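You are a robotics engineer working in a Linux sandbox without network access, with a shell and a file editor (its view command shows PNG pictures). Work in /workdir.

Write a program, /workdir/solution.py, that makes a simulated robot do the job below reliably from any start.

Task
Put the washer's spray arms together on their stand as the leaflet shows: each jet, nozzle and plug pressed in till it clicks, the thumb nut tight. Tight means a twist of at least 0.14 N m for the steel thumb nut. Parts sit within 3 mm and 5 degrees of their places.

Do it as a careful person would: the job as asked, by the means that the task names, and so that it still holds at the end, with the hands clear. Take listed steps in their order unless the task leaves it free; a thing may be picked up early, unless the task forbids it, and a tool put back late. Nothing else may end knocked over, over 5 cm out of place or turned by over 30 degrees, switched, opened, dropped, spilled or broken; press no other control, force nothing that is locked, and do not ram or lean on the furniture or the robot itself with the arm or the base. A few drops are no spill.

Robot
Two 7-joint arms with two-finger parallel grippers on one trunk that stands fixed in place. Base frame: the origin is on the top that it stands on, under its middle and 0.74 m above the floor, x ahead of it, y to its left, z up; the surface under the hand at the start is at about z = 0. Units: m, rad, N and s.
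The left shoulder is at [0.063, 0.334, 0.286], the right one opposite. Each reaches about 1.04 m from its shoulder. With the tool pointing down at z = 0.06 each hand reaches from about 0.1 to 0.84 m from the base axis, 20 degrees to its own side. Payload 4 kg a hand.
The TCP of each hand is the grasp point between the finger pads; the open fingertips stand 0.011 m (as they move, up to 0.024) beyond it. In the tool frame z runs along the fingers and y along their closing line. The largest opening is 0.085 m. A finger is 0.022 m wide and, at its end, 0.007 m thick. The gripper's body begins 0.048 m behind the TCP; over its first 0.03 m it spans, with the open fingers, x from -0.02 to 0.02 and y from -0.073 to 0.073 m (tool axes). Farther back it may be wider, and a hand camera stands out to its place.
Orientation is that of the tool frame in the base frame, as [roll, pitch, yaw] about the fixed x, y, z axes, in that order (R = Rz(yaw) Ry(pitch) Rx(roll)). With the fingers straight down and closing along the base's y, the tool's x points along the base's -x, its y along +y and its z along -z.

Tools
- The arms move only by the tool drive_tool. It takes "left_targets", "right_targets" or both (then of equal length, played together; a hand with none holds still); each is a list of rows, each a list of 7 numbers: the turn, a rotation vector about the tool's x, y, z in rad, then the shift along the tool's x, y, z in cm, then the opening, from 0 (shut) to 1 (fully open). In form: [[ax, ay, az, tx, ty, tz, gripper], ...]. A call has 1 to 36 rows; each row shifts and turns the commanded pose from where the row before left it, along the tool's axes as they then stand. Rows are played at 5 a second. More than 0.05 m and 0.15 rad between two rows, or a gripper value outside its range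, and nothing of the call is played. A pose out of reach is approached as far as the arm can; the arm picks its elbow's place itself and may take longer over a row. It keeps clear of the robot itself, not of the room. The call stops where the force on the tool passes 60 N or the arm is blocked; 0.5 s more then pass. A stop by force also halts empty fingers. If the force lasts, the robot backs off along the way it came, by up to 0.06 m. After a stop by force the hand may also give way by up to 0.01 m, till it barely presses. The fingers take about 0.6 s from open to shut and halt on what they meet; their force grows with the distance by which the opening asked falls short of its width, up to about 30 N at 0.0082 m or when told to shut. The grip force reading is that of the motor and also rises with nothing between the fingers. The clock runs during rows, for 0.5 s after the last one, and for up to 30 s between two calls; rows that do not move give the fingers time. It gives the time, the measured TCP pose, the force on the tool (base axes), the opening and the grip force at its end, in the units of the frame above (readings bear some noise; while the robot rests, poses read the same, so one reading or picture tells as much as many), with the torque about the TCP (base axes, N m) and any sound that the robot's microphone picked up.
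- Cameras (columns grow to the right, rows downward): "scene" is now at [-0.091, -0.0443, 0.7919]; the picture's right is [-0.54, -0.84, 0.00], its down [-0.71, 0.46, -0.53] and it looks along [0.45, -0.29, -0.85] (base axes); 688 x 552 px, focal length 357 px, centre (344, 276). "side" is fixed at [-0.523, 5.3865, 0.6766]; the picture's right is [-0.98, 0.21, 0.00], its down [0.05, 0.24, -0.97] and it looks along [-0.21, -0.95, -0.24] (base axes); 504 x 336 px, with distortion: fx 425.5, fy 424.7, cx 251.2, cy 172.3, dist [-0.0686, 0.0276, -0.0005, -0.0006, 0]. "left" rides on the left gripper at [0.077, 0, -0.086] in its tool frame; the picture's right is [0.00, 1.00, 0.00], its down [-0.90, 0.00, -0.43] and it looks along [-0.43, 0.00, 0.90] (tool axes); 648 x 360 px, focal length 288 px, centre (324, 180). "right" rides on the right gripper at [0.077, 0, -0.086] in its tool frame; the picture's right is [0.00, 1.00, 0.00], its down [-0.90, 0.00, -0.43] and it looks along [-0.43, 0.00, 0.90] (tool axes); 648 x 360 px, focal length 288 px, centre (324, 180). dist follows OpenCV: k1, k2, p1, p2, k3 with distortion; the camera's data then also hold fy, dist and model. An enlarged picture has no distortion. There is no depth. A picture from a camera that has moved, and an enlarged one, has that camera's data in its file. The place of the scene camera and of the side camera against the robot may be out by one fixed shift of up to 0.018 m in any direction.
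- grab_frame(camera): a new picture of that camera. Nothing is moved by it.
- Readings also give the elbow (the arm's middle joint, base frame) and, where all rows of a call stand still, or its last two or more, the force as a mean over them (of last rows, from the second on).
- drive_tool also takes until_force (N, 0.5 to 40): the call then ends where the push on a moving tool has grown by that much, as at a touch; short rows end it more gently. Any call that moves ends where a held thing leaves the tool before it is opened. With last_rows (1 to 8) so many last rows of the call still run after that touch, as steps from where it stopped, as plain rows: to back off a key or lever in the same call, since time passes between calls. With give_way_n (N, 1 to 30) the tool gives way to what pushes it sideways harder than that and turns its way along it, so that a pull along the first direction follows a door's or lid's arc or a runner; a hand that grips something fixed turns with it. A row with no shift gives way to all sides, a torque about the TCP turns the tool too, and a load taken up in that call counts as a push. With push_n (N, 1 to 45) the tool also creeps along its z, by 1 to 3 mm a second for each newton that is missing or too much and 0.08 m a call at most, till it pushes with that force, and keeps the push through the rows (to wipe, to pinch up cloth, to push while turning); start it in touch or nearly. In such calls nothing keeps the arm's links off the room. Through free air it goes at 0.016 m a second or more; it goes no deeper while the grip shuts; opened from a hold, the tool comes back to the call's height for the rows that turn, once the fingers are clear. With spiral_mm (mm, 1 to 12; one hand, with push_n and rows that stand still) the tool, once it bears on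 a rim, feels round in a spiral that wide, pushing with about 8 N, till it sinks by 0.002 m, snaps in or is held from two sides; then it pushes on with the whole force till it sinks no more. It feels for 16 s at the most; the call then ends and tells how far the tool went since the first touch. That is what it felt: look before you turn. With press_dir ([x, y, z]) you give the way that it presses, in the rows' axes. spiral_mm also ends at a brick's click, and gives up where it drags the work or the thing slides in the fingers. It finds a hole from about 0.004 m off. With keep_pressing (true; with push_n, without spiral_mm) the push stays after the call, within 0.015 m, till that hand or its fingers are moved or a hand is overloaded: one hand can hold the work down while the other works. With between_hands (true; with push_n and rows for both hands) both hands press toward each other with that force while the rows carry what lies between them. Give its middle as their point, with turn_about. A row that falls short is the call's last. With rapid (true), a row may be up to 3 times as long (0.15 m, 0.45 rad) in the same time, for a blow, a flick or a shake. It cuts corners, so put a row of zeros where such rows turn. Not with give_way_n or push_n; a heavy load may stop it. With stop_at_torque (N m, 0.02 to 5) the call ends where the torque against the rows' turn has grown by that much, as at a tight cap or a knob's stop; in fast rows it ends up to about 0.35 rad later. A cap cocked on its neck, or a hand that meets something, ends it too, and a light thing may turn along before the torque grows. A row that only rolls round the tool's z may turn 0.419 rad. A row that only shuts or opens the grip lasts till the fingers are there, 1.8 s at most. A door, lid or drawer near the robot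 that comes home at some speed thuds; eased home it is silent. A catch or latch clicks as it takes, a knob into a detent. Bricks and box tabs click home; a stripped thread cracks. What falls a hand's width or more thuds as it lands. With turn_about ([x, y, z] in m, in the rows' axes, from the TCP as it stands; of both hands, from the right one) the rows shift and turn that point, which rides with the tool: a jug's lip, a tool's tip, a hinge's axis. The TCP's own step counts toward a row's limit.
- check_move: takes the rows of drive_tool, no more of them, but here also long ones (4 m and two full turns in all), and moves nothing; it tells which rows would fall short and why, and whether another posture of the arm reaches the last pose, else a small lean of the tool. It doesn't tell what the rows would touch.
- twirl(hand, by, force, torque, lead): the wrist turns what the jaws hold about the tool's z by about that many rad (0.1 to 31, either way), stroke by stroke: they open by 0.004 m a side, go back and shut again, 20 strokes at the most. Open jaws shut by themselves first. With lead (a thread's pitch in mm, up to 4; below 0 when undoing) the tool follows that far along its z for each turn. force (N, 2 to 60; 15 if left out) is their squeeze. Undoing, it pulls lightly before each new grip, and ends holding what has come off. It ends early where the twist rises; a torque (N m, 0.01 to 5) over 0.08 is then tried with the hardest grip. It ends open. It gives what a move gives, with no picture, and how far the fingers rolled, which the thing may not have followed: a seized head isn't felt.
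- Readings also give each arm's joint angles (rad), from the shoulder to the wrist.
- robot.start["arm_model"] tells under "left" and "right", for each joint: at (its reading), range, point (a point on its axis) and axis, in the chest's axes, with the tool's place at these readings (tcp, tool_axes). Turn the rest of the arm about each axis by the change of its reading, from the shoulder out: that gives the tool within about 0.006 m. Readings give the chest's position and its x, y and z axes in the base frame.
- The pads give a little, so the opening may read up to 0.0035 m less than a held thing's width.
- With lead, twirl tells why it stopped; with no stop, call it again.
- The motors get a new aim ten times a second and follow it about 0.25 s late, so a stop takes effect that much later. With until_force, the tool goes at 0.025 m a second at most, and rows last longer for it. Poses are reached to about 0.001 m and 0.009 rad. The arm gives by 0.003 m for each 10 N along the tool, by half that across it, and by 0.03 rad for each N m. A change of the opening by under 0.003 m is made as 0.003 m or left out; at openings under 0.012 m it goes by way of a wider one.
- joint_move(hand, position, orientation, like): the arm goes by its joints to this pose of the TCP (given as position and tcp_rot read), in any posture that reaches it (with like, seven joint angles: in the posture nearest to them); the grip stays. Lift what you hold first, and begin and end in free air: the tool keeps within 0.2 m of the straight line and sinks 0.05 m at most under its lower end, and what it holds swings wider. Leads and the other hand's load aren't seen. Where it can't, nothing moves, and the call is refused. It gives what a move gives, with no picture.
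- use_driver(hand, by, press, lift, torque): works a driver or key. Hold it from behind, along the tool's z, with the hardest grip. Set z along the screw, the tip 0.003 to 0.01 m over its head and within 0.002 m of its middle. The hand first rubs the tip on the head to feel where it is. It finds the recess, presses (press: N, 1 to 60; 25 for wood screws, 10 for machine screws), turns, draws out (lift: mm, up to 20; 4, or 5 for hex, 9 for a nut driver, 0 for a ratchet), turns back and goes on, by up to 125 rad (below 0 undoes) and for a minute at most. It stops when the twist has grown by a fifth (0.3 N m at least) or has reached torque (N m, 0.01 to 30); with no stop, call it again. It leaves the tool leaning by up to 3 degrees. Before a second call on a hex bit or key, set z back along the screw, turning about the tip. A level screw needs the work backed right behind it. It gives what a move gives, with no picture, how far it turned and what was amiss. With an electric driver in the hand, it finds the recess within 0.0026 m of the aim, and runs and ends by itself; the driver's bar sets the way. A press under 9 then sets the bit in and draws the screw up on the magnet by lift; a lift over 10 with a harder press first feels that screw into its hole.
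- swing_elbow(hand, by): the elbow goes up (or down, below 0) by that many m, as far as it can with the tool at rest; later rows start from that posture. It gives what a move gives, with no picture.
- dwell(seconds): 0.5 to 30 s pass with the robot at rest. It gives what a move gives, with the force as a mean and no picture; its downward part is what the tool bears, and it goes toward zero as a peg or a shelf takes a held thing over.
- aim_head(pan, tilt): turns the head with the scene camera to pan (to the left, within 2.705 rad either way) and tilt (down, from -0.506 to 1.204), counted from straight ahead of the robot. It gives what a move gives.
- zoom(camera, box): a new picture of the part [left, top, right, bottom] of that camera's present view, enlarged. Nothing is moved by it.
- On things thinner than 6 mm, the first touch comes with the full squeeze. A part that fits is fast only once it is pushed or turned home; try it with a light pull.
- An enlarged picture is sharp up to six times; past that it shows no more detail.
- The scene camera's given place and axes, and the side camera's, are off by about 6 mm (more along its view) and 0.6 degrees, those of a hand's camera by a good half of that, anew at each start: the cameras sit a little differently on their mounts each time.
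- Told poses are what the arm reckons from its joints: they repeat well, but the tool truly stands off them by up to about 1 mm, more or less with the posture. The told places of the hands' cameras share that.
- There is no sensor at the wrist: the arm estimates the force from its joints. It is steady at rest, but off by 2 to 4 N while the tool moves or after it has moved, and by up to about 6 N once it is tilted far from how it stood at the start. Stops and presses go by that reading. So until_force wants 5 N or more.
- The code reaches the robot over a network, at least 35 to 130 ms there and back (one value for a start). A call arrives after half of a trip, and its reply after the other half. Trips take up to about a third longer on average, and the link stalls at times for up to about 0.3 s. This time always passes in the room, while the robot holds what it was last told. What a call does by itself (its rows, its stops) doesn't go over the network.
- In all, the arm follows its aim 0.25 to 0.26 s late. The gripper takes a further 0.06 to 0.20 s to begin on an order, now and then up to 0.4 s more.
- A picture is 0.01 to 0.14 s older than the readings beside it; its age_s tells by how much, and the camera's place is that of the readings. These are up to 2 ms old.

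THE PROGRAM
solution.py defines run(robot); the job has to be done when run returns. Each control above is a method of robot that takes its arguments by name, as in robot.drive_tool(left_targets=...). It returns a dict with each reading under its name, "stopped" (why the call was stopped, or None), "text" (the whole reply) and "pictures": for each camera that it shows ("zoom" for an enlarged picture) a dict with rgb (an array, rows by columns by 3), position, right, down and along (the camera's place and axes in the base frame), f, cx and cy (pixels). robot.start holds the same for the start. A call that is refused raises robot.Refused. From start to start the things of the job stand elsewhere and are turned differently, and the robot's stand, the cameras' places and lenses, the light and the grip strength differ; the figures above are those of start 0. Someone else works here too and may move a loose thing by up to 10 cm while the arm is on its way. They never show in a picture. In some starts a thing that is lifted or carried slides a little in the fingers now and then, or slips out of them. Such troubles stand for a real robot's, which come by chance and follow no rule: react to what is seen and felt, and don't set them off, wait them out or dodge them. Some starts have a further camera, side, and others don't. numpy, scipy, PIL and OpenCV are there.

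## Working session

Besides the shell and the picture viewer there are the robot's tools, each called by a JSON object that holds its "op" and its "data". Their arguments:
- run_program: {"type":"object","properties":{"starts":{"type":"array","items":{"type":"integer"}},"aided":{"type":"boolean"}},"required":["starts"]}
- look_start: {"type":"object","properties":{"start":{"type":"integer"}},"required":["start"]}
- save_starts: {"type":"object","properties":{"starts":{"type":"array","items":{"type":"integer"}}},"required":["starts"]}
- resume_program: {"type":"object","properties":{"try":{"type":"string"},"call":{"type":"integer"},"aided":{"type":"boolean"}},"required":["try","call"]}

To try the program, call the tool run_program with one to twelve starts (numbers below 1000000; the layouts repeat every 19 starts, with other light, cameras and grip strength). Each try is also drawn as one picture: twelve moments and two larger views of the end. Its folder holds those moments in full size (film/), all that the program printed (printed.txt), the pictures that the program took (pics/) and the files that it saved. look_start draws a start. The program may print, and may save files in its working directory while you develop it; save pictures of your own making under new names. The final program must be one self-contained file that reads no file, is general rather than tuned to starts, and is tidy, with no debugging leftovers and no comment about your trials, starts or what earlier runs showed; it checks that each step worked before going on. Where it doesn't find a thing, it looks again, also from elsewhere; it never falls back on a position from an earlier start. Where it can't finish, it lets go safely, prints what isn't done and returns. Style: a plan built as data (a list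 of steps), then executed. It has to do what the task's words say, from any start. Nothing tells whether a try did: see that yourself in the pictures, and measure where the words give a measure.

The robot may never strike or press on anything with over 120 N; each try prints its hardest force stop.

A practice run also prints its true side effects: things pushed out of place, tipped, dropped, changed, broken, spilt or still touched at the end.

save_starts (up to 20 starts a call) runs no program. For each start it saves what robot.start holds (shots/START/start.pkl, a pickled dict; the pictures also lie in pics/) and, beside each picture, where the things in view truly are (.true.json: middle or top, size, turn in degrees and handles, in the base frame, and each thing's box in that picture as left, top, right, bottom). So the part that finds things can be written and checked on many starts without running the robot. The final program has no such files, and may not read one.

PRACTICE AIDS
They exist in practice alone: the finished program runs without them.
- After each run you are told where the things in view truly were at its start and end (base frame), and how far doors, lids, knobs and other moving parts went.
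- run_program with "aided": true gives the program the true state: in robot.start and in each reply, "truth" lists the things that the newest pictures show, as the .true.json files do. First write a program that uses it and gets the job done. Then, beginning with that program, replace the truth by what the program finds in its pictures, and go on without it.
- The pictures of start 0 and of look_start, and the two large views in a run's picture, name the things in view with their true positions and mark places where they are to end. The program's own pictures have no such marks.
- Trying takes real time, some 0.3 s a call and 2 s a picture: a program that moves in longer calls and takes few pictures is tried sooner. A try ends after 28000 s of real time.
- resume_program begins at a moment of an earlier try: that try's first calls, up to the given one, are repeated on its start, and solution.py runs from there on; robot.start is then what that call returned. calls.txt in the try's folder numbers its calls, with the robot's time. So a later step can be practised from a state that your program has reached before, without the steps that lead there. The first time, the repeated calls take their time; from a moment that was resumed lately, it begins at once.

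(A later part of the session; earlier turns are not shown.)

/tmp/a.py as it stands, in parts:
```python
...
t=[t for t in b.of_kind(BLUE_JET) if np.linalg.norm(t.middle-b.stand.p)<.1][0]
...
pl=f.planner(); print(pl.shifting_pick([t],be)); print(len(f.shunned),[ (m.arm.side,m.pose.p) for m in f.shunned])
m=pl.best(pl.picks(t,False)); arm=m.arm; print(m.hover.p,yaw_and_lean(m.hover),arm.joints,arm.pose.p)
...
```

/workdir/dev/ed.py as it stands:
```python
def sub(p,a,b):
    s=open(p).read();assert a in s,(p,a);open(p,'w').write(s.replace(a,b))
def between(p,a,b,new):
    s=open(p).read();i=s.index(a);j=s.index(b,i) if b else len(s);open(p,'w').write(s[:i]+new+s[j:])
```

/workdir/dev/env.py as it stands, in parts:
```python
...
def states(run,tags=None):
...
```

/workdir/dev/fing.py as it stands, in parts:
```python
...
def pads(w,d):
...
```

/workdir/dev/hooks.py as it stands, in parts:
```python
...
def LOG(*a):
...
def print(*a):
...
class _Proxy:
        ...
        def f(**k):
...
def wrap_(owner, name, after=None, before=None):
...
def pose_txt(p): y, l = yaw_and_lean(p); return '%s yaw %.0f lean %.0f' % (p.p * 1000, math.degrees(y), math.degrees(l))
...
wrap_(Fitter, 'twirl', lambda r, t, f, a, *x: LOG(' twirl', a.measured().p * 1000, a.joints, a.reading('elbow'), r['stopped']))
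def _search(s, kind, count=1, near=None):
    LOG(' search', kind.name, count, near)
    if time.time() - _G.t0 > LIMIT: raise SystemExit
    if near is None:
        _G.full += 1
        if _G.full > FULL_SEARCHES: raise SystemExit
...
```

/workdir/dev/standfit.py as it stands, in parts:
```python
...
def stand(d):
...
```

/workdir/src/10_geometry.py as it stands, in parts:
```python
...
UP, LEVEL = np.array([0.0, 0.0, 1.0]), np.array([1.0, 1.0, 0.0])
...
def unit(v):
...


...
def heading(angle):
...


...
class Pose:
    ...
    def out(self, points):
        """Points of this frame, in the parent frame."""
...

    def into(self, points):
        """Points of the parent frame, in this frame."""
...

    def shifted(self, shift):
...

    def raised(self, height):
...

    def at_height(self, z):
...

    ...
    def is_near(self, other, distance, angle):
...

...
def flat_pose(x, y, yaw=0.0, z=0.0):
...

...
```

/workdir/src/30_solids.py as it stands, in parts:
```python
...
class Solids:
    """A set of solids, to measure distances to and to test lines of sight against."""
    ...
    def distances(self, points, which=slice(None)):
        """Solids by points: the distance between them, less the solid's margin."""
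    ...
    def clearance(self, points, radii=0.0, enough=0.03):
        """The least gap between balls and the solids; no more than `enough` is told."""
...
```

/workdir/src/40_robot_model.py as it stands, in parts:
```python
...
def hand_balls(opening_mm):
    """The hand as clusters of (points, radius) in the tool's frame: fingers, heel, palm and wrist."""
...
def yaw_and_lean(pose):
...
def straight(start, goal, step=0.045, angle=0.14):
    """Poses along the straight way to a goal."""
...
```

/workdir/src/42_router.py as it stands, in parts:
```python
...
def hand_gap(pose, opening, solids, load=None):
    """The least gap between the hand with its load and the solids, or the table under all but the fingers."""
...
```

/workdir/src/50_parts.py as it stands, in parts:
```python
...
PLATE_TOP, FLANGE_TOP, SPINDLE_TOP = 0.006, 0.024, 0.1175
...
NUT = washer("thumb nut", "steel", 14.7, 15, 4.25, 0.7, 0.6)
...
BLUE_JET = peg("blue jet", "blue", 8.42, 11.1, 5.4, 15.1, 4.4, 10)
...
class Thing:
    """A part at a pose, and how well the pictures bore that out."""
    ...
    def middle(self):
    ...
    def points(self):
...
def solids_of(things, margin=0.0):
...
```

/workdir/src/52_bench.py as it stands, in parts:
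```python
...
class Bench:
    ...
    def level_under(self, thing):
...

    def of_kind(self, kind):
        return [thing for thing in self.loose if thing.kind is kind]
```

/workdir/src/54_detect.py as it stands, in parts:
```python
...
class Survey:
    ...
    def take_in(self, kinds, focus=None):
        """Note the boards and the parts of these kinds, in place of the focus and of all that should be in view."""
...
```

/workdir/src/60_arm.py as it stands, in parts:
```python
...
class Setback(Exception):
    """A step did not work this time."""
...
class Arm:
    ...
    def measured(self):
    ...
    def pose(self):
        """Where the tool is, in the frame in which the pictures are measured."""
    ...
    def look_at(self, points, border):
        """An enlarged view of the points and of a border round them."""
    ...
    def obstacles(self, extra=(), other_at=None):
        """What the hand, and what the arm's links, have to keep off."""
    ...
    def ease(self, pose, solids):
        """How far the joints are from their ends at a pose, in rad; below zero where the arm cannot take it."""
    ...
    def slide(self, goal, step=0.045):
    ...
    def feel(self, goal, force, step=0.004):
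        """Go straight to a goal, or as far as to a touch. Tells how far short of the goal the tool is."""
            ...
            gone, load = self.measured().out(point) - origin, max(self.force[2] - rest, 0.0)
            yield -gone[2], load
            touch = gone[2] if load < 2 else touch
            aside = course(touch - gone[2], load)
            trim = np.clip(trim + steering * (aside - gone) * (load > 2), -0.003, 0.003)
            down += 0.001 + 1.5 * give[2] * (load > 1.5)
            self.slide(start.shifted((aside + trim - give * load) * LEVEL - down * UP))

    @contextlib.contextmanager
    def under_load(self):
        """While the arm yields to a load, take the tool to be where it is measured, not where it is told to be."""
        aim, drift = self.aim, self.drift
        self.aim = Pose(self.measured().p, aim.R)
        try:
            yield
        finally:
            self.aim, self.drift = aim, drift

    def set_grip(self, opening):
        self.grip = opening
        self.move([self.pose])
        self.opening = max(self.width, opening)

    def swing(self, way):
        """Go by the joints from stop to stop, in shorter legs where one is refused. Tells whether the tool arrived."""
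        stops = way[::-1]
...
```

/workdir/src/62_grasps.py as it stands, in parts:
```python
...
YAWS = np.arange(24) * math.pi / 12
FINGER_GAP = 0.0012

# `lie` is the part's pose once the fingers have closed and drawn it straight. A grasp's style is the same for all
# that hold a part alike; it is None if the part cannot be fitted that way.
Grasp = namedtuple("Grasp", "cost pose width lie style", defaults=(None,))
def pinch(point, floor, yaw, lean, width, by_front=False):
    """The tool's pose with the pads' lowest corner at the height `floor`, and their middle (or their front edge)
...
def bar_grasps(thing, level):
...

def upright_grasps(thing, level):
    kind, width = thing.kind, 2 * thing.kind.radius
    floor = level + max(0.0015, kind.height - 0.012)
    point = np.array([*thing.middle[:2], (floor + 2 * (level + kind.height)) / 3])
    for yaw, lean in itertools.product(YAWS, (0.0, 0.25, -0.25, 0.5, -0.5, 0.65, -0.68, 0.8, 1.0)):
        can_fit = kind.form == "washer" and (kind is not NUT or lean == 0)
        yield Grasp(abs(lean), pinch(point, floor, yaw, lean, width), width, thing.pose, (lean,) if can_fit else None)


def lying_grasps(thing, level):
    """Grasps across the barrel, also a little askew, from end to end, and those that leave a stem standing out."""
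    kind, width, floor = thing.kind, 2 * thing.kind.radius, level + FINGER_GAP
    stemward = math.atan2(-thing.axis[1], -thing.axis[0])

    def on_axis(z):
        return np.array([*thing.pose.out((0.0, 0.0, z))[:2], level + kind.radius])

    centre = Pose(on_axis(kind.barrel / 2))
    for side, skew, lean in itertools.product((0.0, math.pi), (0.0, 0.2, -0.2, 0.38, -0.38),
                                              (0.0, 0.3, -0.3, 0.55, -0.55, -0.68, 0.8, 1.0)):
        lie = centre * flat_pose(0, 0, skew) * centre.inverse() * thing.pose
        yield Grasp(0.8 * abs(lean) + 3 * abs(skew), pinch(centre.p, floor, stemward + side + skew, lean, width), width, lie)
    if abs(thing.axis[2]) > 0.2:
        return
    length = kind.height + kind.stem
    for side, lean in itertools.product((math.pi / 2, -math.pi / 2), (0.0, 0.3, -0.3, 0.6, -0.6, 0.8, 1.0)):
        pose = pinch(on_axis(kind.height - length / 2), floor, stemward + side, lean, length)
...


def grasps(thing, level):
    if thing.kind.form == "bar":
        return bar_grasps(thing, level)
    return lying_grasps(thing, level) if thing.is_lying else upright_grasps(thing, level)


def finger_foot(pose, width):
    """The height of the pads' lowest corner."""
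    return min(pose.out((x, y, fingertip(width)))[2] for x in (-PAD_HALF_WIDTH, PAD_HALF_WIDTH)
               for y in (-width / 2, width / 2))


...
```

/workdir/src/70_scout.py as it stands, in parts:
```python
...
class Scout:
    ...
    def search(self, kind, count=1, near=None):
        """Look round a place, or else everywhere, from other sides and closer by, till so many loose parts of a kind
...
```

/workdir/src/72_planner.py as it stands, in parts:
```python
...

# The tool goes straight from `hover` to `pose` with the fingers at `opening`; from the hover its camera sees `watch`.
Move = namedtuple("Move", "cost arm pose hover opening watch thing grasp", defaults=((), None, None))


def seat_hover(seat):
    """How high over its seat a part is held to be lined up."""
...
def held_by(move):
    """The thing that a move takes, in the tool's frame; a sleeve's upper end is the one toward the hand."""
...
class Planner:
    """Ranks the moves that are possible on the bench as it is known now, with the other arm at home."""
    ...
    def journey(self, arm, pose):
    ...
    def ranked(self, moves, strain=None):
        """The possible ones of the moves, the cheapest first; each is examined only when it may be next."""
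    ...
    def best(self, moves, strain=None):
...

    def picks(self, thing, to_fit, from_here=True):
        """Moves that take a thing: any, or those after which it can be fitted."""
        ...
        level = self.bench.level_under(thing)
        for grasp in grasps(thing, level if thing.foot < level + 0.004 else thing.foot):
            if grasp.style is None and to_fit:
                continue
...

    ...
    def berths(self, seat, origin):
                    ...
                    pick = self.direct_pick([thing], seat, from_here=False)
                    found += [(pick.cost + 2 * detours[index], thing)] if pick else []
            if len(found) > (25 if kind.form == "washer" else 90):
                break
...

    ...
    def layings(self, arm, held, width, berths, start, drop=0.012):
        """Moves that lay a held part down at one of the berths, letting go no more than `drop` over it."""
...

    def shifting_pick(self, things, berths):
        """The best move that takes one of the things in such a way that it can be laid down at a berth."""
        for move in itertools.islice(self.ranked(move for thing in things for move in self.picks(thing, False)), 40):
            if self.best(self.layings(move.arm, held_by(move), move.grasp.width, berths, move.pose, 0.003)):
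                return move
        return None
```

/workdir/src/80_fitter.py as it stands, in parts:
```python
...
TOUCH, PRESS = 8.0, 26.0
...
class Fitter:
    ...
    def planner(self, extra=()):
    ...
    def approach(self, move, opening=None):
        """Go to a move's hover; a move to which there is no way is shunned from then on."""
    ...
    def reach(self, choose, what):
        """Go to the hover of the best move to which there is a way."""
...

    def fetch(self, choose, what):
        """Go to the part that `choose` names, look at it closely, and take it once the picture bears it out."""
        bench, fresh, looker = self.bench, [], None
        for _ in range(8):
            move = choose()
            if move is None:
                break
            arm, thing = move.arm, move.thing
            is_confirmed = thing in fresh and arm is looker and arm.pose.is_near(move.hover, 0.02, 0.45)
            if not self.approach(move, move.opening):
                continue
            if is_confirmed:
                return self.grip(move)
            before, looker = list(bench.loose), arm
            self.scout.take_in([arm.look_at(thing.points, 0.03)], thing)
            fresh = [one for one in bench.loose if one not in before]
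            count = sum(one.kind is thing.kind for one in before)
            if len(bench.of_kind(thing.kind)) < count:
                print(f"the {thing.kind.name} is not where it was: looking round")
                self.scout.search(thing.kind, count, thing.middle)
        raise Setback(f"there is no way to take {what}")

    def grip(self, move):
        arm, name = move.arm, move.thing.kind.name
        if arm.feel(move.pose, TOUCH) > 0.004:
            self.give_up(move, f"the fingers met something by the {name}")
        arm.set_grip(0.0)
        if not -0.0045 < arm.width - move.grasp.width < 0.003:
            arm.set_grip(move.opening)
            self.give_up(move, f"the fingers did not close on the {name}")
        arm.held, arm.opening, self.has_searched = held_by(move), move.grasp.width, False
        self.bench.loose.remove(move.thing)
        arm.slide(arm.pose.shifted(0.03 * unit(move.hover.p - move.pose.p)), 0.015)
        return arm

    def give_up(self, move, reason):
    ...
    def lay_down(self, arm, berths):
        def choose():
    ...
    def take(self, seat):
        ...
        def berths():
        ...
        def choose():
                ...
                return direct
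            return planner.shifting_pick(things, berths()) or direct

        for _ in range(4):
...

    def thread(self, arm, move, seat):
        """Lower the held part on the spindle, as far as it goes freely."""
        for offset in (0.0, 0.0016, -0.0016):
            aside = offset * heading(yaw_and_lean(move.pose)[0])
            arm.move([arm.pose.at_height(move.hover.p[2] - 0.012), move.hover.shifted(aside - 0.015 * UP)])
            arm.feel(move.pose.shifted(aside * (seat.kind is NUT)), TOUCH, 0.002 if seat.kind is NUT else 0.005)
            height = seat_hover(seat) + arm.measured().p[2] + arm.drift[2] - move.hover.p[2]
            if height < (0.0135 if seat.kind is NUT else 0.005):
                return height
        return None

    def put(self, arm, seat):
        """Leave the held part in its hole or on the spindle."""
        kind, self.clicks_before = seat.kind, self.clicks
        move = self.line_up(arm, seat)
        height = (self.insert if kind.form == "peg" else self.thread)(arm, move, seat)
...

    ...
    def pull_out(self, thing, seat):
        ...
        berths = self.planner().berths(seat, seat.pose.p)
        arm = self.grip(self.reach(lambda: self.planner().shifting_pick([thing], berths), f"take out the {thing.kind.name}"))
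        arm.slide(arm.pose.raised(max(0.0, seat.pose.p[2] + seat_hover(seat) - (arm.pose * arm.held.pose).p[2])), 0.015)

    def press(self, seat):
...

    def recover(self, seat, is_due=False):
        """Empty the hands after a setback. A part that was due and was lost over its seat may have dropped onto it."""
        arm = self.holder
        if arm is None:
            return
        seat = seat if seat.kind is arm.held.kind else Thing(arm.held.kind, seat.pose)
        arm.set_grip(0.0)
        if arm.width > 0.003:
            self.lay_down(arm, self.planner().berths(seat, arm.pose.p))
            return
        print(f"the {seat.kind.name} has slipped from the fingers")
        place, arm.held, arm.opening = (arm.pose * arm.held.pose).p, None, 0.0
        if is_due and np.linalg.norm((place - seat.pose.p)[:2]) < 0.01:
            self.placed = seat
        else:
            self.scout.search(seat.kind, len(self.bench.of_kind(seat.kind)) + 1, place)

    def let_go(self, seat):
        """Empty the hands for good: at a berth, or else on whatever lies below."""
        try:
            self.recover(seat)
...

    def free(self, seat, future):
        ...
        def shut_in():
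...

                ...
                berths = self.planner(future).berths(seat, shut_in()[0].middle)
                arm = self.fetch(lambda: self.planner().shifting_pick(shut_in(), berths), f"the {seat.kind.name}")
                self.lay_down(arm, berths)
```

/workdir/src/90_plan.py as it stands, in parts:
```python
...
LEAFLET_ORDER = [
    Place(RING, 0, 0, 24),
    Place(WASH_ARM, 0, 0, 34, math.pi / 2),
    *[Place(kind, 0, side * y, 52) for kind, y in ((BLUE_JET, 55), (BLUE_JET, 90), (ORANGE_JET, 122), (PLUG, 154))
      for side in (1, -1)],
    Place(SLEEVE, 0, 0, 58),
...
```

```bash
cd /workdir && cat >> /tmp/a.py <<'P'
print(sorted({tuple(np.round(t.middle[:2],2).tolist()) for c,t in be}))
for l in list(pl.layings(m.arm,held_by(m),m.grasp.width,be,m.pose,.003))[:200:12]:
    fh,fl=pl.obstacles[l.arm]; print(l.pose.p,np.round(np.degrees(yaw_and_lean(l.pose))),'%.2f %.4f'%(l.arm.ease(l.pose,fl),hand_gap(l.pose,l.opening,fh)))
print([ (x.arm.side,round(x.cost,2)) for x in itertools.islice(pl.ranked(pl.picks(t,False)),40)])
P
python3 /tmp/a.py | tail -n +6
```

```text
[(-0.08, -0.25), (-0.08, -0.21), (-0.08, -0.17), (-0.04, -0.21), (-0.04, -0.17), (-0.04, -0.13), (0.0, -0.21), (0.0, -0.17), (0.0, -0.13), (0.04, -0.21), (0.04, -0.17), (0.04, -0.13), (0.08, -0.13), (0.08, -0.09), (0.12, -0.13), (0.12, -0.09), (0.12, 0.07), (0.29, -0.37), (0.33, -0.37), (0.36, 0.19), (0.36, 0.23), (0.37, -0.45), (0.37, -0.41), (0.41, -0.45), (0.45, -0.41), (0.48, -0.29), (0.49, -0.37), (0.49, -0.33), (0.52, -0.29), (0.53, -0.37), (0.53, -0.33), (0.56, -0.29)]
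[ 0.123 -0.088  0.026] [120.  -0.] -1.00 -0.0000
[0.122 0.072 0.026] [150.  -0.] -0.15 -0.0031
[ 0.284 -0.371  0.026] [-120.   -0.] -1.00 0.0184
[ 0.485 -0.286  0.026] [90. -0.] -1.00 -0.0233
[ 0.484 -0.327  0.026] [120.  -0.] -1.00 0.0223
[ 0.486 -0.367  0.026] [60. -0.] -1.00 0.0300
[0.363 0.233 0.026] [120.  -0.] -0.02 0.0201
[ 0.404 -0.45   0.026] [-150.   -0.] -1.00 0.0300
[('left', np.float64(1.46)), ('left', np.float64(1.75)), ('left', np.float64(2.2)), ('left', np.float64(2.55))]
```

```bash
cd /workdir && cat > /tmp/e.py <<'P'
exec(open('dev/ed.py').read())
F='src/80_fitter.py'; P='src/72_planner.py'
sub('src/62_grasps.py','''def grasps(thing, level):
    if thing.kind.form == "bar":
        return bar_grasps(thing, level)
    return lying_grasps(thing, level) if thing.is_lying else upright_grasps(thing, level)
''','''def grasps(thing, level):
    """All grasps of a thing; a small one may also be taken with the edge of the pads."""
    if thing.kind.form == "bar":
        yield from bar_grasps(thing, level)
        return
    for grasp in (lying_grasps if thing.is_lying else upright_grasps)(thing, level):
        yield grasp
        yaw, lean = yaw_and_lean(grasp.pose)
        for shift in (0.0075, -0.0075) if abs(lean) < 0.35 else ():
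            yield Grasp(grasp.cost + 1.0, grasp.pose.shifted(shift * heading(yaw)), grasp.width, grasp.lie)
''')
sub(P,'''# The tool goes straight from `hover` to `pose` with the fingers at `opening`; from the hover its camera sees `watch`.
Move = namedtuple("Move", "cost arm pose hover opening watch thing grasp", defaults=((), None, None))
''','''ROUNDABOUT = 20.0  # the cost of a berth from which a part has to be moved once more

# The tool goes straight from `hover` to `pose` with the fingers at `opening`; from the hover its camera sees `watch`.
# It then takes the thing by a grasp, or else sweeps it along a way.
Move = namedtuple("Move", "cost arm pose hover opening watch thing grasp way", defaults=((), None, None, None))
''')
sub(P,'''                    found += [(pick.cost + 2 * detours[index], thing)] if pick else []
            if len(found) > (25 if kind.form == "washer" else 90):''','''                    found.append(((pick.cost if pick else ROUNDABOUT) + 2 * detours[index], thing))
            if sum(cost < ROUNDABOUT for cost, _ in found) > (25 if kind.form == "washer" else 90):''')
between(P,'    def shifting_pick(',None,'''    def shifting_pick(self, things, berths):
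        """The best move that takes one of the things in such a way that it can be laid down at a berth."""
        for usable in ([berth for berth in berths if berth[0] < ROUNDABOUT], berths):
            for move in itertools.islice(self.ranked(move for thing in things for move in self.picks(thing, False)), 40):
                if self.best(self.layings(move.arm, held_by(move), move.grasp.width, usable, move.pose, 0.003)):
                    return move
        return None

    def sweeps(self, thing):
        """Moves that set the shut fingers behind a thing, to push it along the surface that it lies on."""
        level, solids = self.bench.level_under(thing), Solids(thing.solids())
        watch = [(*thing.middle[:2], thing.points[:, 2].max() + 0.001)]
        for angle, turned, lean in itertools.product(YAWS, (0.0, math.pi / 2, -math.pi / 2), (0.0, 0.4, -0.4, 0.8, 1.1)):
            point = np.array([*thing.middle[:2], level + 0.006])
            poses = (pinch(point - back * heading(angle), level + 0.002, angle + turned, lean, 0.0)
                     for back in np.arange(0.014, 0.06, 0.002))
            pose = next((pose for pose in poses if hand_gap(pose, 0.0, solids) > 0.003), None)
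            for arm, length in itertools.product(self.arms, (0.035, 0.06, 0.09)) if pose else ():
                for hover in (pose.raised(0.035), pose.shifted(-0.045 * pose.R[:, 2])):
                    cost = 20 * length + abs(lean) + self.journey(arm, hover)
                    yield Move(cost, arm, pose, hover, 0.0, watch, thing, way=(angle, length))

    def freeing_sweep(self, thing):
        """The best move that pushes a thing which no grasp reaches to where one does."""
        with self.bench.without(thing):
            others = Planner(self.bench, self.arms, self.shunned, self.extra)
            solids = Solids(self.bench.solids() + self.extra)
        body = thing.points[thing.points[:, 2] > thing.foot + 0.003]

        @functools.cache
        def is_freed(angle, length):
            shifts = np.linspace(0.004, length, 12)[:, None] * heading(angle)
            after = Thing(thing.kind, thing.pose.shifted(shifts[-1]))
            if min(solids.clearance(body + shift) for shift in shifts) < 0:
                return False
            pick = others.best(others.picks(after, False, from_here=False))
            return pick is not None and pick.cost < 1.0

        def strain(move):
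            end = move.pose.shifted(move.way[1] * heading(move.way[0]))
            path, (for_hand, for_links) = straight(move.pose, end, 0.008), others.obstacles[move.arm]
            if (is_freed(*move.way) and move.arm.ease(end, for_links) > 0.06
                    and all(hand_gap(pose, 0.0, for_hand) > 0.0005 for pose in path)):
                return self.strain(move)
            return None

        return self.best(self.sweeps(thing), strain)

    def way_out(self, things, berths):
        """The best move that gets one of the things from where it lies: a pick, or else a sweep."""
        small = [thing for thing in things if thing.kind.form != "bar"]
        return self.shifting_pick(things, berths) or next(filter(None, map(self.freeing_sweep, small)), None)
''')
sub('src/52_bench.py','''    def of_kind(self, kind):''','''    @contextlib.contextmanager
    def without(self, thing):
        loose = self.loose
        self.loose = [other for other in loose if other is not thing]
        try:
            yield
        finally:
            self.loose = loose

    def of_kind(self, kind):''')
between(F,'    def fetch(','    def grip(','''    def fetch(self, choose, what):
        """Go to the part that `choose` names, look at it closely, and take it once the picture bears it out."""
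        bench, fresh, looker = self.bench, [], None
        for _ in range(10):
            move = choose()
            if move is None:
                break
            arm, thing, before = move.arm, move.thing, list(bench.loose)
            is_confirmed = thing in fresh and arm is looker and arm.pose.is_near(move.hover, 0.02, 0.45)
            if not self.approach(move, move.opening):
                continue
            if not is_confirmed:
                self.scout.take_in([arm.look_at(thing.points, 0.03)], thing)
            elif move.grasp:
                return self.grip(move)
            else:
                self.sweep(move)
            fresh, looker = [one for one in bench.loose if one not in before], arm
            count = sum(one.kind is thing.kind for one in before)
            if len(bench.of_kind(thing.kind)) < count:
                self.scout.search(thing.kind, count, thing.middle)
        raise Setback(f"there is no way to take {what}")

    def sweep(self, move):
        arm, (angle, length) = move.arm, move.way
        if arm.feel(move.pose, TOUCH) > 0.004:
            self.give_up(move, f"the fingers met something by the {move.thing.kind.name}")
        self.bench.loose.remove(move.thing)
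        arm.feel(move.pose.shifted(length * heading(angle)), TOUCH)
        arm.slide(move.pose, 0.015)
        arm.slide(move.hover)

''')
sub(F,'''            return planner.shifting_pick(things, berths()) or direct
''','''            return planner.shifting_pick(things, berths()) or direct or planner.way_out(things, [])
''')
sub(F,'self.fetch(lambda: self.planner().shifting_pick(shut_in(), berths), f','self.fetch(lambda: self.planner().way_out(shut_in(), berths), f')
between(F,'    def thread(','    def put(','''    def thread(self, arm, move, seat):
        """Lower the held part on the spindle, till it is so low that it may be let go. Gives its height, or None."""
        kind = seat.kind
        for offset in (0.0, 0.0016, -0.0016):
            aside = offset * heading(yaw_and_lean(move.pose)[0])
            arm.slide(arm.pose.at_height(move.hover.p[2] - 0.012))
            arm.slide(move.hover.shifted(aside - 0.015 * UP))
            for _ in range(1 if kind is NUT else 2):
                arm.feel(move.pose.shifted(aside * (kind is NUT)), TOUCH, 0.002 if kind is NUT else 0.005)
                height = seat_hover(seat) + arm.measured().p[2] + arm.drift[2] - move.hover.p[2]
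                if height < (0.0065 if kind.form == "bar" else 0.0115):
                    return height
        return None

''')
sub(F,'''        arm = self.grip(self.reach(lambda: self.planner().shifting_pick([thing], berths), f"take out the {thing.kind.name}"))
        arm.slide(arm.pose.raised(max(0.0, seat.pose.p[2] + seat_hover(seat) - (arm.pose * arm.held.pose).p[2])), 0.015)
''','''        self.grip(self.reach(lambda: self.planner().shifting_pick([thing], berths), f"take out the {thing.kind.name}"))
''')
between(F,'    def recover(','    def let_go(','''    def recover(self, seat, is_due=False):
        """Empty the hands after a setback. A part that was due and was lost by its seat may have dropped onto it."""
        arm = self.holder
        if arm is None:
            return
        part = Thing(arm.held.kind, arm.pose * arm.held.pose)
        arm.set_grip(0.0)
        if arm.width > 0.003:
            is_on_spindle = np.linalg.norm((part.pose.p - self.bench.stand.p) * LEVEL) < 0.012
            arm.slide(arm.pose.raised(max(0.015, (SPINDLE_TOP + 0.02 - part.foot) * is_on_spindle)), 0.015)
            self.lay_down(arm, self.planner().berths(Thing(part.kind, seat.pose), part.middle))
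            return
        print(f"the {part.kind.name} has slipped from the fingers")
        arm.held, arm.opening = None, 0.0
        if is_due and np.linalg.norm((part.pose.p - seat.pose.p) * LEVEL) < 0.012:
            self.placed = seat
        else:
            self.scout.search(part.kind, len(self.bench.of_kind(part.kind)) + 1, part.middle)

''')
sub('dev/hooks.py',"def _search(s,","""wrap_(Fitter, 'sweep', lambda r, t, f, m: LOG(' swept', m.thing.kind.name, m.way, pose_txt(m.pose)))
def _search(s,""")
P
python3 /tmp/e.py; python3 --version; cat > /tmp/a.py <<'P'
exec(open('dev/env.py').read())
for s in (1,2,4):
    d=next(states('037_start%d'%s,['step'])); f=d['fitter']; b=f.bench
    seats=[Thing(p.kind, b.stand * flat_pose(p.x / 1000, p.y / 1000, p.yaw, p.z / 1000)) for p in LEAFLET_ORDER]
    t=[t for t in b.of_kind(BLUE_JET) if np.linalg.norm(t.middle-b.stand.p)<.1][0]
    T=time.time();fut=solids_of(seats[:5]); be=f.planner(fut).berths(seats[5],t.middle); T1=time.time()
    m=f.planner().shifting_pick([t],be); T2=time.time(); w=f.planner().freeing_sweep(t); T3=time.time()
    print(s,len(be),'%.1f %.1f %.1f'%(T1-T,T2-T1,T3-T2),m and (m.arm.side,round(m.cost,2),np.degrees(yaw_and_lean(m.pose)),m.grasp.width), w and (w.arm.side,round(w.cost,2),np.degrees(yaw_and_lean(w.pose)),np.degrees(w.way[0]),w.way[1]))
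P
python3 /tmp/a.py
```

```text
Python 3.13.15
1 372 10.4 2.1 15.4 None None
2 408 12.8 1.3 11.2 ('left', np.float64(3.51), array([-55.948, -17.189]), 0.025099999999999997) None
4 456 9.3 1.1 12.4 ('left', np.float64(2.23), array([  1.001, -17.189]), 0.01684) ('left', np.float64(2.73), array([-0.,  0.]), np.float64(90.0), 0.06)
```

```bash
cd /workdir && cat > /tmp/a.py <<'P'
exec(open('dev/env.py').read())
d=next(states('037_start1',['step'])); f=d['fitter']; b=f.bench
t=[t for t in b.of_kind(BLUE_JET) if np.linalg.norm(t.middle-b.stand.p)<.1][0]
pl=f.planner(); arm=f.arms[0]; fh=pl.obstacles[arm][0]
L=sorted([(hand_gap(m.pose,m.opening,fh),i,m) for i,m in enumerate(pl.picks(t,False)) if m.arm is arm],reverse=True)[:6]
for g,i,m in L:
    cl=hand_balls(round(m.opening*1000)); best=[]
    for k,(pts,r) in enumerate(cl):
        D=fh.distances(m.pose.out(pts))-r; j=np.unravel_index(D.argmin(),D.shape); best.append((round(D.min()*1000,1),k,pts[j[1]]*1000,b.stand.into(fh.members[j[0]].pose.p)*1000))
    x=min(best,key=lambda x:x[0]); print(round(g*1000,1),np.round(np.degrees(yaw_and_lean(m.pose))),np.round(b.stand.into(m.pose.p)*1000),round(m.opening*1000),np.round(x[2]),np.round(x[3]),pl.strain(m))
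print([(x.kind.name,np.round(b.stand.into(x.middle)*1000)) for x in b.loose if np.linalg.norm(x.middle-t.middle)<.13])
P
python3 /tmp/a.py; sed -n '/^def wrist_solids/,/^class Chain/p' src/40*
```

```text
-0.1 [ 46. -17.] [ 60. -17.  33.] 37 [ 13.   7. -46.] [83. -0. 43.] None
-0.1 [-134.   17.] [ 60. -17.  33.] 37 [-13.  -7. -46.] [83. -0. 43.] None
-0.3 [-22.  17.] [ 51. -13.  34.] 24 [-31.   6. -80.] [ 0.  0. 63.] None
-0.3 [158. -17.] [ 51. -13.  34.] 24 [-20.  27. -15.] [83. -0. 43.] None
-0.3 [-134.    0.] [ 61. -16.  31.] 32 [-20. -15. -38.] [83. -0. 43.] None
-0.3 [46.  0.] [ 61. -16.  31.] 32 [ 20.  15. -38.] [83. -0. 43.] None
[('spacer sleeve', array([163., -88.,  11.])), ('black end plug', array([-48.,  13.,  15.])), ('blue jet', array([ 65., -20.,  14.]))]
def wrist_solids():
    """The gripper's body, and the cameras and the box that stand out from it, in the tool's frame."""
    tool = Pose()
    return [drum(tool, 0.039, -0.2, -0.098),
            block(tool, (-0.056, -0.019, -0.118), (-0.031, 0.019, -0.08)),
            block(CAMERA_MOUNT, (-0.015, -0.014, -0.027), (0.015, 0.014, -0.001)),
            rod((0.037, 0.0, -0.118), (0.07, 0.0, -0.103), 0.007),
            block(tool, (0.036, -0.046, -0.166), (0.081, 0.046, -0.134))]


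@functools.lru_cache(maxsize=None)
def hand_balls(opening_mm):
    """The hand as clusters of (points, radius) in the tool's frame: fingers, heel, palm and wrist."""
    opening = opening_mm / 1000
    heel, *palm = palm_solids(opening)
    return [(np.vstack([surface(solid, spacing) for solid in solids]), radius)
            for solids, spacing, radius in ((finger_solids(opening), 0.0075, 0.0), ([heel], 0.007, 0.002),
                                            (palm, 0.014, 0.002), (wrist_solids(), 0.018, 0.004))]


class Chain:
```

```bash
cd /workdir && cat > /tmp/e.py <<'P'
exec(open('dev/ed.py').read())
G='src/62_grasps.py'; P='src/72_planner.py'
sub(G,'FINGER_GAP = 0.0012\n','FINGER_GAP = 0.0012\nLEANS = (0.0, 0.3, -0.3, 0.55, -0.55, -0.68, 0.8, 1.0)\nFINE_LEANS = np.linspace(-0.45, 0.45, 13)\n')
sub(G,'def upright_grasps(thing, level):','def upright_grasps(thing, level, leans):')
sub(G,'itertools.product(YAWS, (0.0, 0.25, -0.25, 0.5, -0.5, 0.65, -0.68, 0.8, 1.0))','itertools.product(YAWS, leans)')
sub(G,'def lying_grasps(thing, level):','def lying_grasps(thing, level, leans):')
sub(G,'''(0.0, 0.2, -0.2, 0.38, -0.38),
                                              (0.0, 0.3, -0.3, 0.55, -0.55, -0.68, 0.8, 1.0)):''','''(0.0, 0.2, -0.2, 0.38, -0.38), leans):''')
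sub(G,'(math.pi / 2, -math.pi / 2), (0.0, 0.3, -0.3, 0.6, -0.6, 0.8, 1.0)):','(math.pi / 2, -math.pi / 2), leans):')
between(G,'def grasps(','def finger_foot(','''def grasps(thing, level):
    if thing.kind.form == "bar":
        return bar_grasps(thing, level)
    if thing.is_lying:
        return lying_grasps(thing, level, LEANS)
    return upright_grasps(thing, level, (0.0, 0.25, -0.25, 0.5, -0.5, 0.65, -0.68, 0.8, 1.0))


def tight_grasps(thing, level):
    """Grasps for a small thing in a tight spot: in finer steps, and also with the edge of the pads."""
    for grasp in (lying_grasps if thing.is_lying else upright_grasps)(thing, level, FINE_LEANS):
        yaw, lean = yaw_and_lean(grasp.pose)
        for shift in (0.0, 0.004, -0.004, 0.0075, -0.0075) if abs(lean) < 0.35 else (0.0,):
            yield Grasp(grasp.cost + 100 * abs(shift), grasp.pose.shifted(shift * heading(yaw)), grasp.width, grasp.lie)


''')
sub(P,'def picks(self, thing, to_fit, from_here=True):','def picks(self, thing, to_fit, from_here=True, source=grasps):')
sub(P,'for grasp in grasps(thing, level if','for grasp in source(thing, level if')
between(P,'    def shifting_pick(',None,'''    def shifting_pick(self, things, berths, source=grasps):
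        """The best move that takes one of the things in such a way that it can be laid down at a berth."""
        picks = [move for thing in things for move in self.picks(thing, False, source=source)]
        first, second = itertools.tee(itertools.islice(self.ranked(picks), 40))
        for moves, usable in ((first, [berth for berth in berths if berth[0] < ROUNDABOUT]), (second, berths)):
            for move in moves:
                if self.best(self.layings(move.arm, held_by(move), move.grasp.width, usable, move.pose, 0.003)):
                    return move
        return None

    def free_ways(self, thing):
        """The ways along which a thing, which this planner does not know of, may be pushed to where it can be taken."""
        solids, body = Solids(self.bench.solids() + self.extra), thing.points[thing.points[:, 2] > thing.foot + 0.003]
        for angle in YAWS[::2]:
            for length in np.arange(0.01, 0.11, 0.01):
                after = Thing(thing.kind, thing.pose.shifted(length * heading(angle)))
                if solids.clearance(body + length * heading(angle)) < 0:
                    break
                if length > 0.025 and solids.clearance(after.points + 0.01 * UP) > 0.008:
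                    if self.best(itertools.islice(self.picks(after, False, from_here=False), 200)):
                        yield (length + 0.01) * heading(angle)
                        break

    def sweeps(self, thing, ways):
        """Moves that set the shut fingers behind a thing, to push it along one of the ways."""
        level, top, fingers = self.bench.level_under(thing), thing.points[:, 2].max(), hand_balls(0)[0][0]
        middle = (thing.points.min(0) + thing.points.max(0)) / 2
        for way, turned, lean, aside in itertools.product(ways, (0.0, math.pi / 2, -math.pi / 2),
                                                          (0.0, 0.15, -0.15, 0.4, -0.4, 0.8, 1.1), (0.0, 0.007, -0.007)):
            angle = math.atan2(way[1], way[0])
            pose = pinch(middle + aside * heading(angle + math.pi / 2), level + 0.002, angle + turned, lean, 0.0)
            tips = pose.out(fingers)
            front = (tips[tips[:, 2] < top + 0.002] @ unit(way)).max()
            pose = pose.shifted(((thing.points @ unit(way)).min() - front - 0.004) * unit(way))
            for arm, hover in itertools.product(self.arms, (pose.raised(0.035), pose.shifted(-0.045 * pose.R[:, 2]))):
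                cost = 20 * np.linalg.norm(way) + abs(lean) + 50 * abs(aside) + self.journey(arm, hover)
                yield Move(cost, arm, pose, hover, 0.0, [(*middle[:2], top + 0.001)], thing, way=way)

    def freeing_sweep(self, thing):
        """The best move that pushes a thing which no grasp reaches to where one does."""
        with self.bench.without(thing):
            others = Planner(self.bench, self.arms, self.shunned, self.extra)
            ways = list(others.free_ways(thing))

        def strain(move):
            end, (for_hand, for_links) = move.pose.shifted(move.way), others.obstacles[move.arm]
            is_free = all(hand_gap(pose, 0.0, for_hand) > 0.0005 for pose in straight(move.pose, end, 0.008))
            return self.strain(move) if is_free and move.arm.ease(end, for_links) > 0.06 else None

        return self.best(self.sweeps(thing, ways), strain)

    def way_out(self, things, berths):
        """The best move that gets one of the things out of a tight spot: a pick, or else a sweep."""
        small = [thing for thing in things if thing.kind.form != "bar"]
        return (self.shifting_pick(things, berths) or self.shifting_pick(small, berths, tight_grasps)
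                or next(filter(None, map(self.freeing_sweep, small)), None))
''')
F='src/80_fitter.py'
sub(F,'''        arm, (angle, length) = move.arm, move.way
''','''        arm = move.arm
''')
sub(F,'move.pose.shifted(length * heading(angle)), TOUCH)','move.pose.shifted(move.way), TOUCH)')
sub(F,'''            return planner.shifting_pick(things, berths()) or direct or planner.way_out(things, [])
''','''            return (planner.shifting_pick(things, berths()) or direct) if direct else planner.way_out(things, berths())
''')
P
python3 /tmp/e.py; cat > /tmp/a.py <<'P'
exec(open('dev/env.py').read())
for s in (1,2,4):
    d=next(states('037_start%d'%s,['step'])); f=d['fitter']; b=f.bench
    seats=[Thing(p.kind, b.stand * flat_pose(p.x / 1000, p.y / 1000, p.yaw, p.z / 1000)) for p in LEAFLET_ORDER]
    t=[t for t in b.of_kind(BLUE_JET) if np.linalg.norm(t.middle-b.stand.p)<.1][0]
    T=time.time();fut=solids_of(seats[:5]); be=f.planner(fut).berths(seats[5],t.middle); T1=time.time()
    m=f.planner().way_out([t],be); T2=time.time(); w=f.planner().freeing_sweep(t); T3=time.time()
    print(s,len(be),'%.1f %.1f %.1f'%(T1-T,T2-T1,T3-T2),m and (m.arm.side,round(m.cost,2),np.degrees(yaw_and_lean(m.pose)),m.grasp and m.grasp.width), w and (w.arm.side,round(w.cost,2),np.degrees(yaw_and_lean(w.pose)),w.way))
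P
python3 /tmp/a.py
```

```text
1 372 7.2 5.1 1.7 ('left', np.float64(2.09), array([180.   ,  -8.594]), None) ('left', np.float64(2.09), array([180.   ,  -8.594]), array([0.  , 0.06, 0.  ]))
2 408 9.7 3.3 0.9 ('left', np.float64(3.26), array([-55.948, -17.189]), 0.025099999999999997) ('left', np.float64(1.52), array([180.,   0.]), array([-0.04,  0.  ,  0.  ]))
4 456 8.4 2.6 2.0 ('left', np.float64(0.74), array([ 1.001, -8.594]), 0.01684) ('left', np.float64(1.47), array([-0.   , -8.594]), array([0.  , 0.04, 0.  ]))
```

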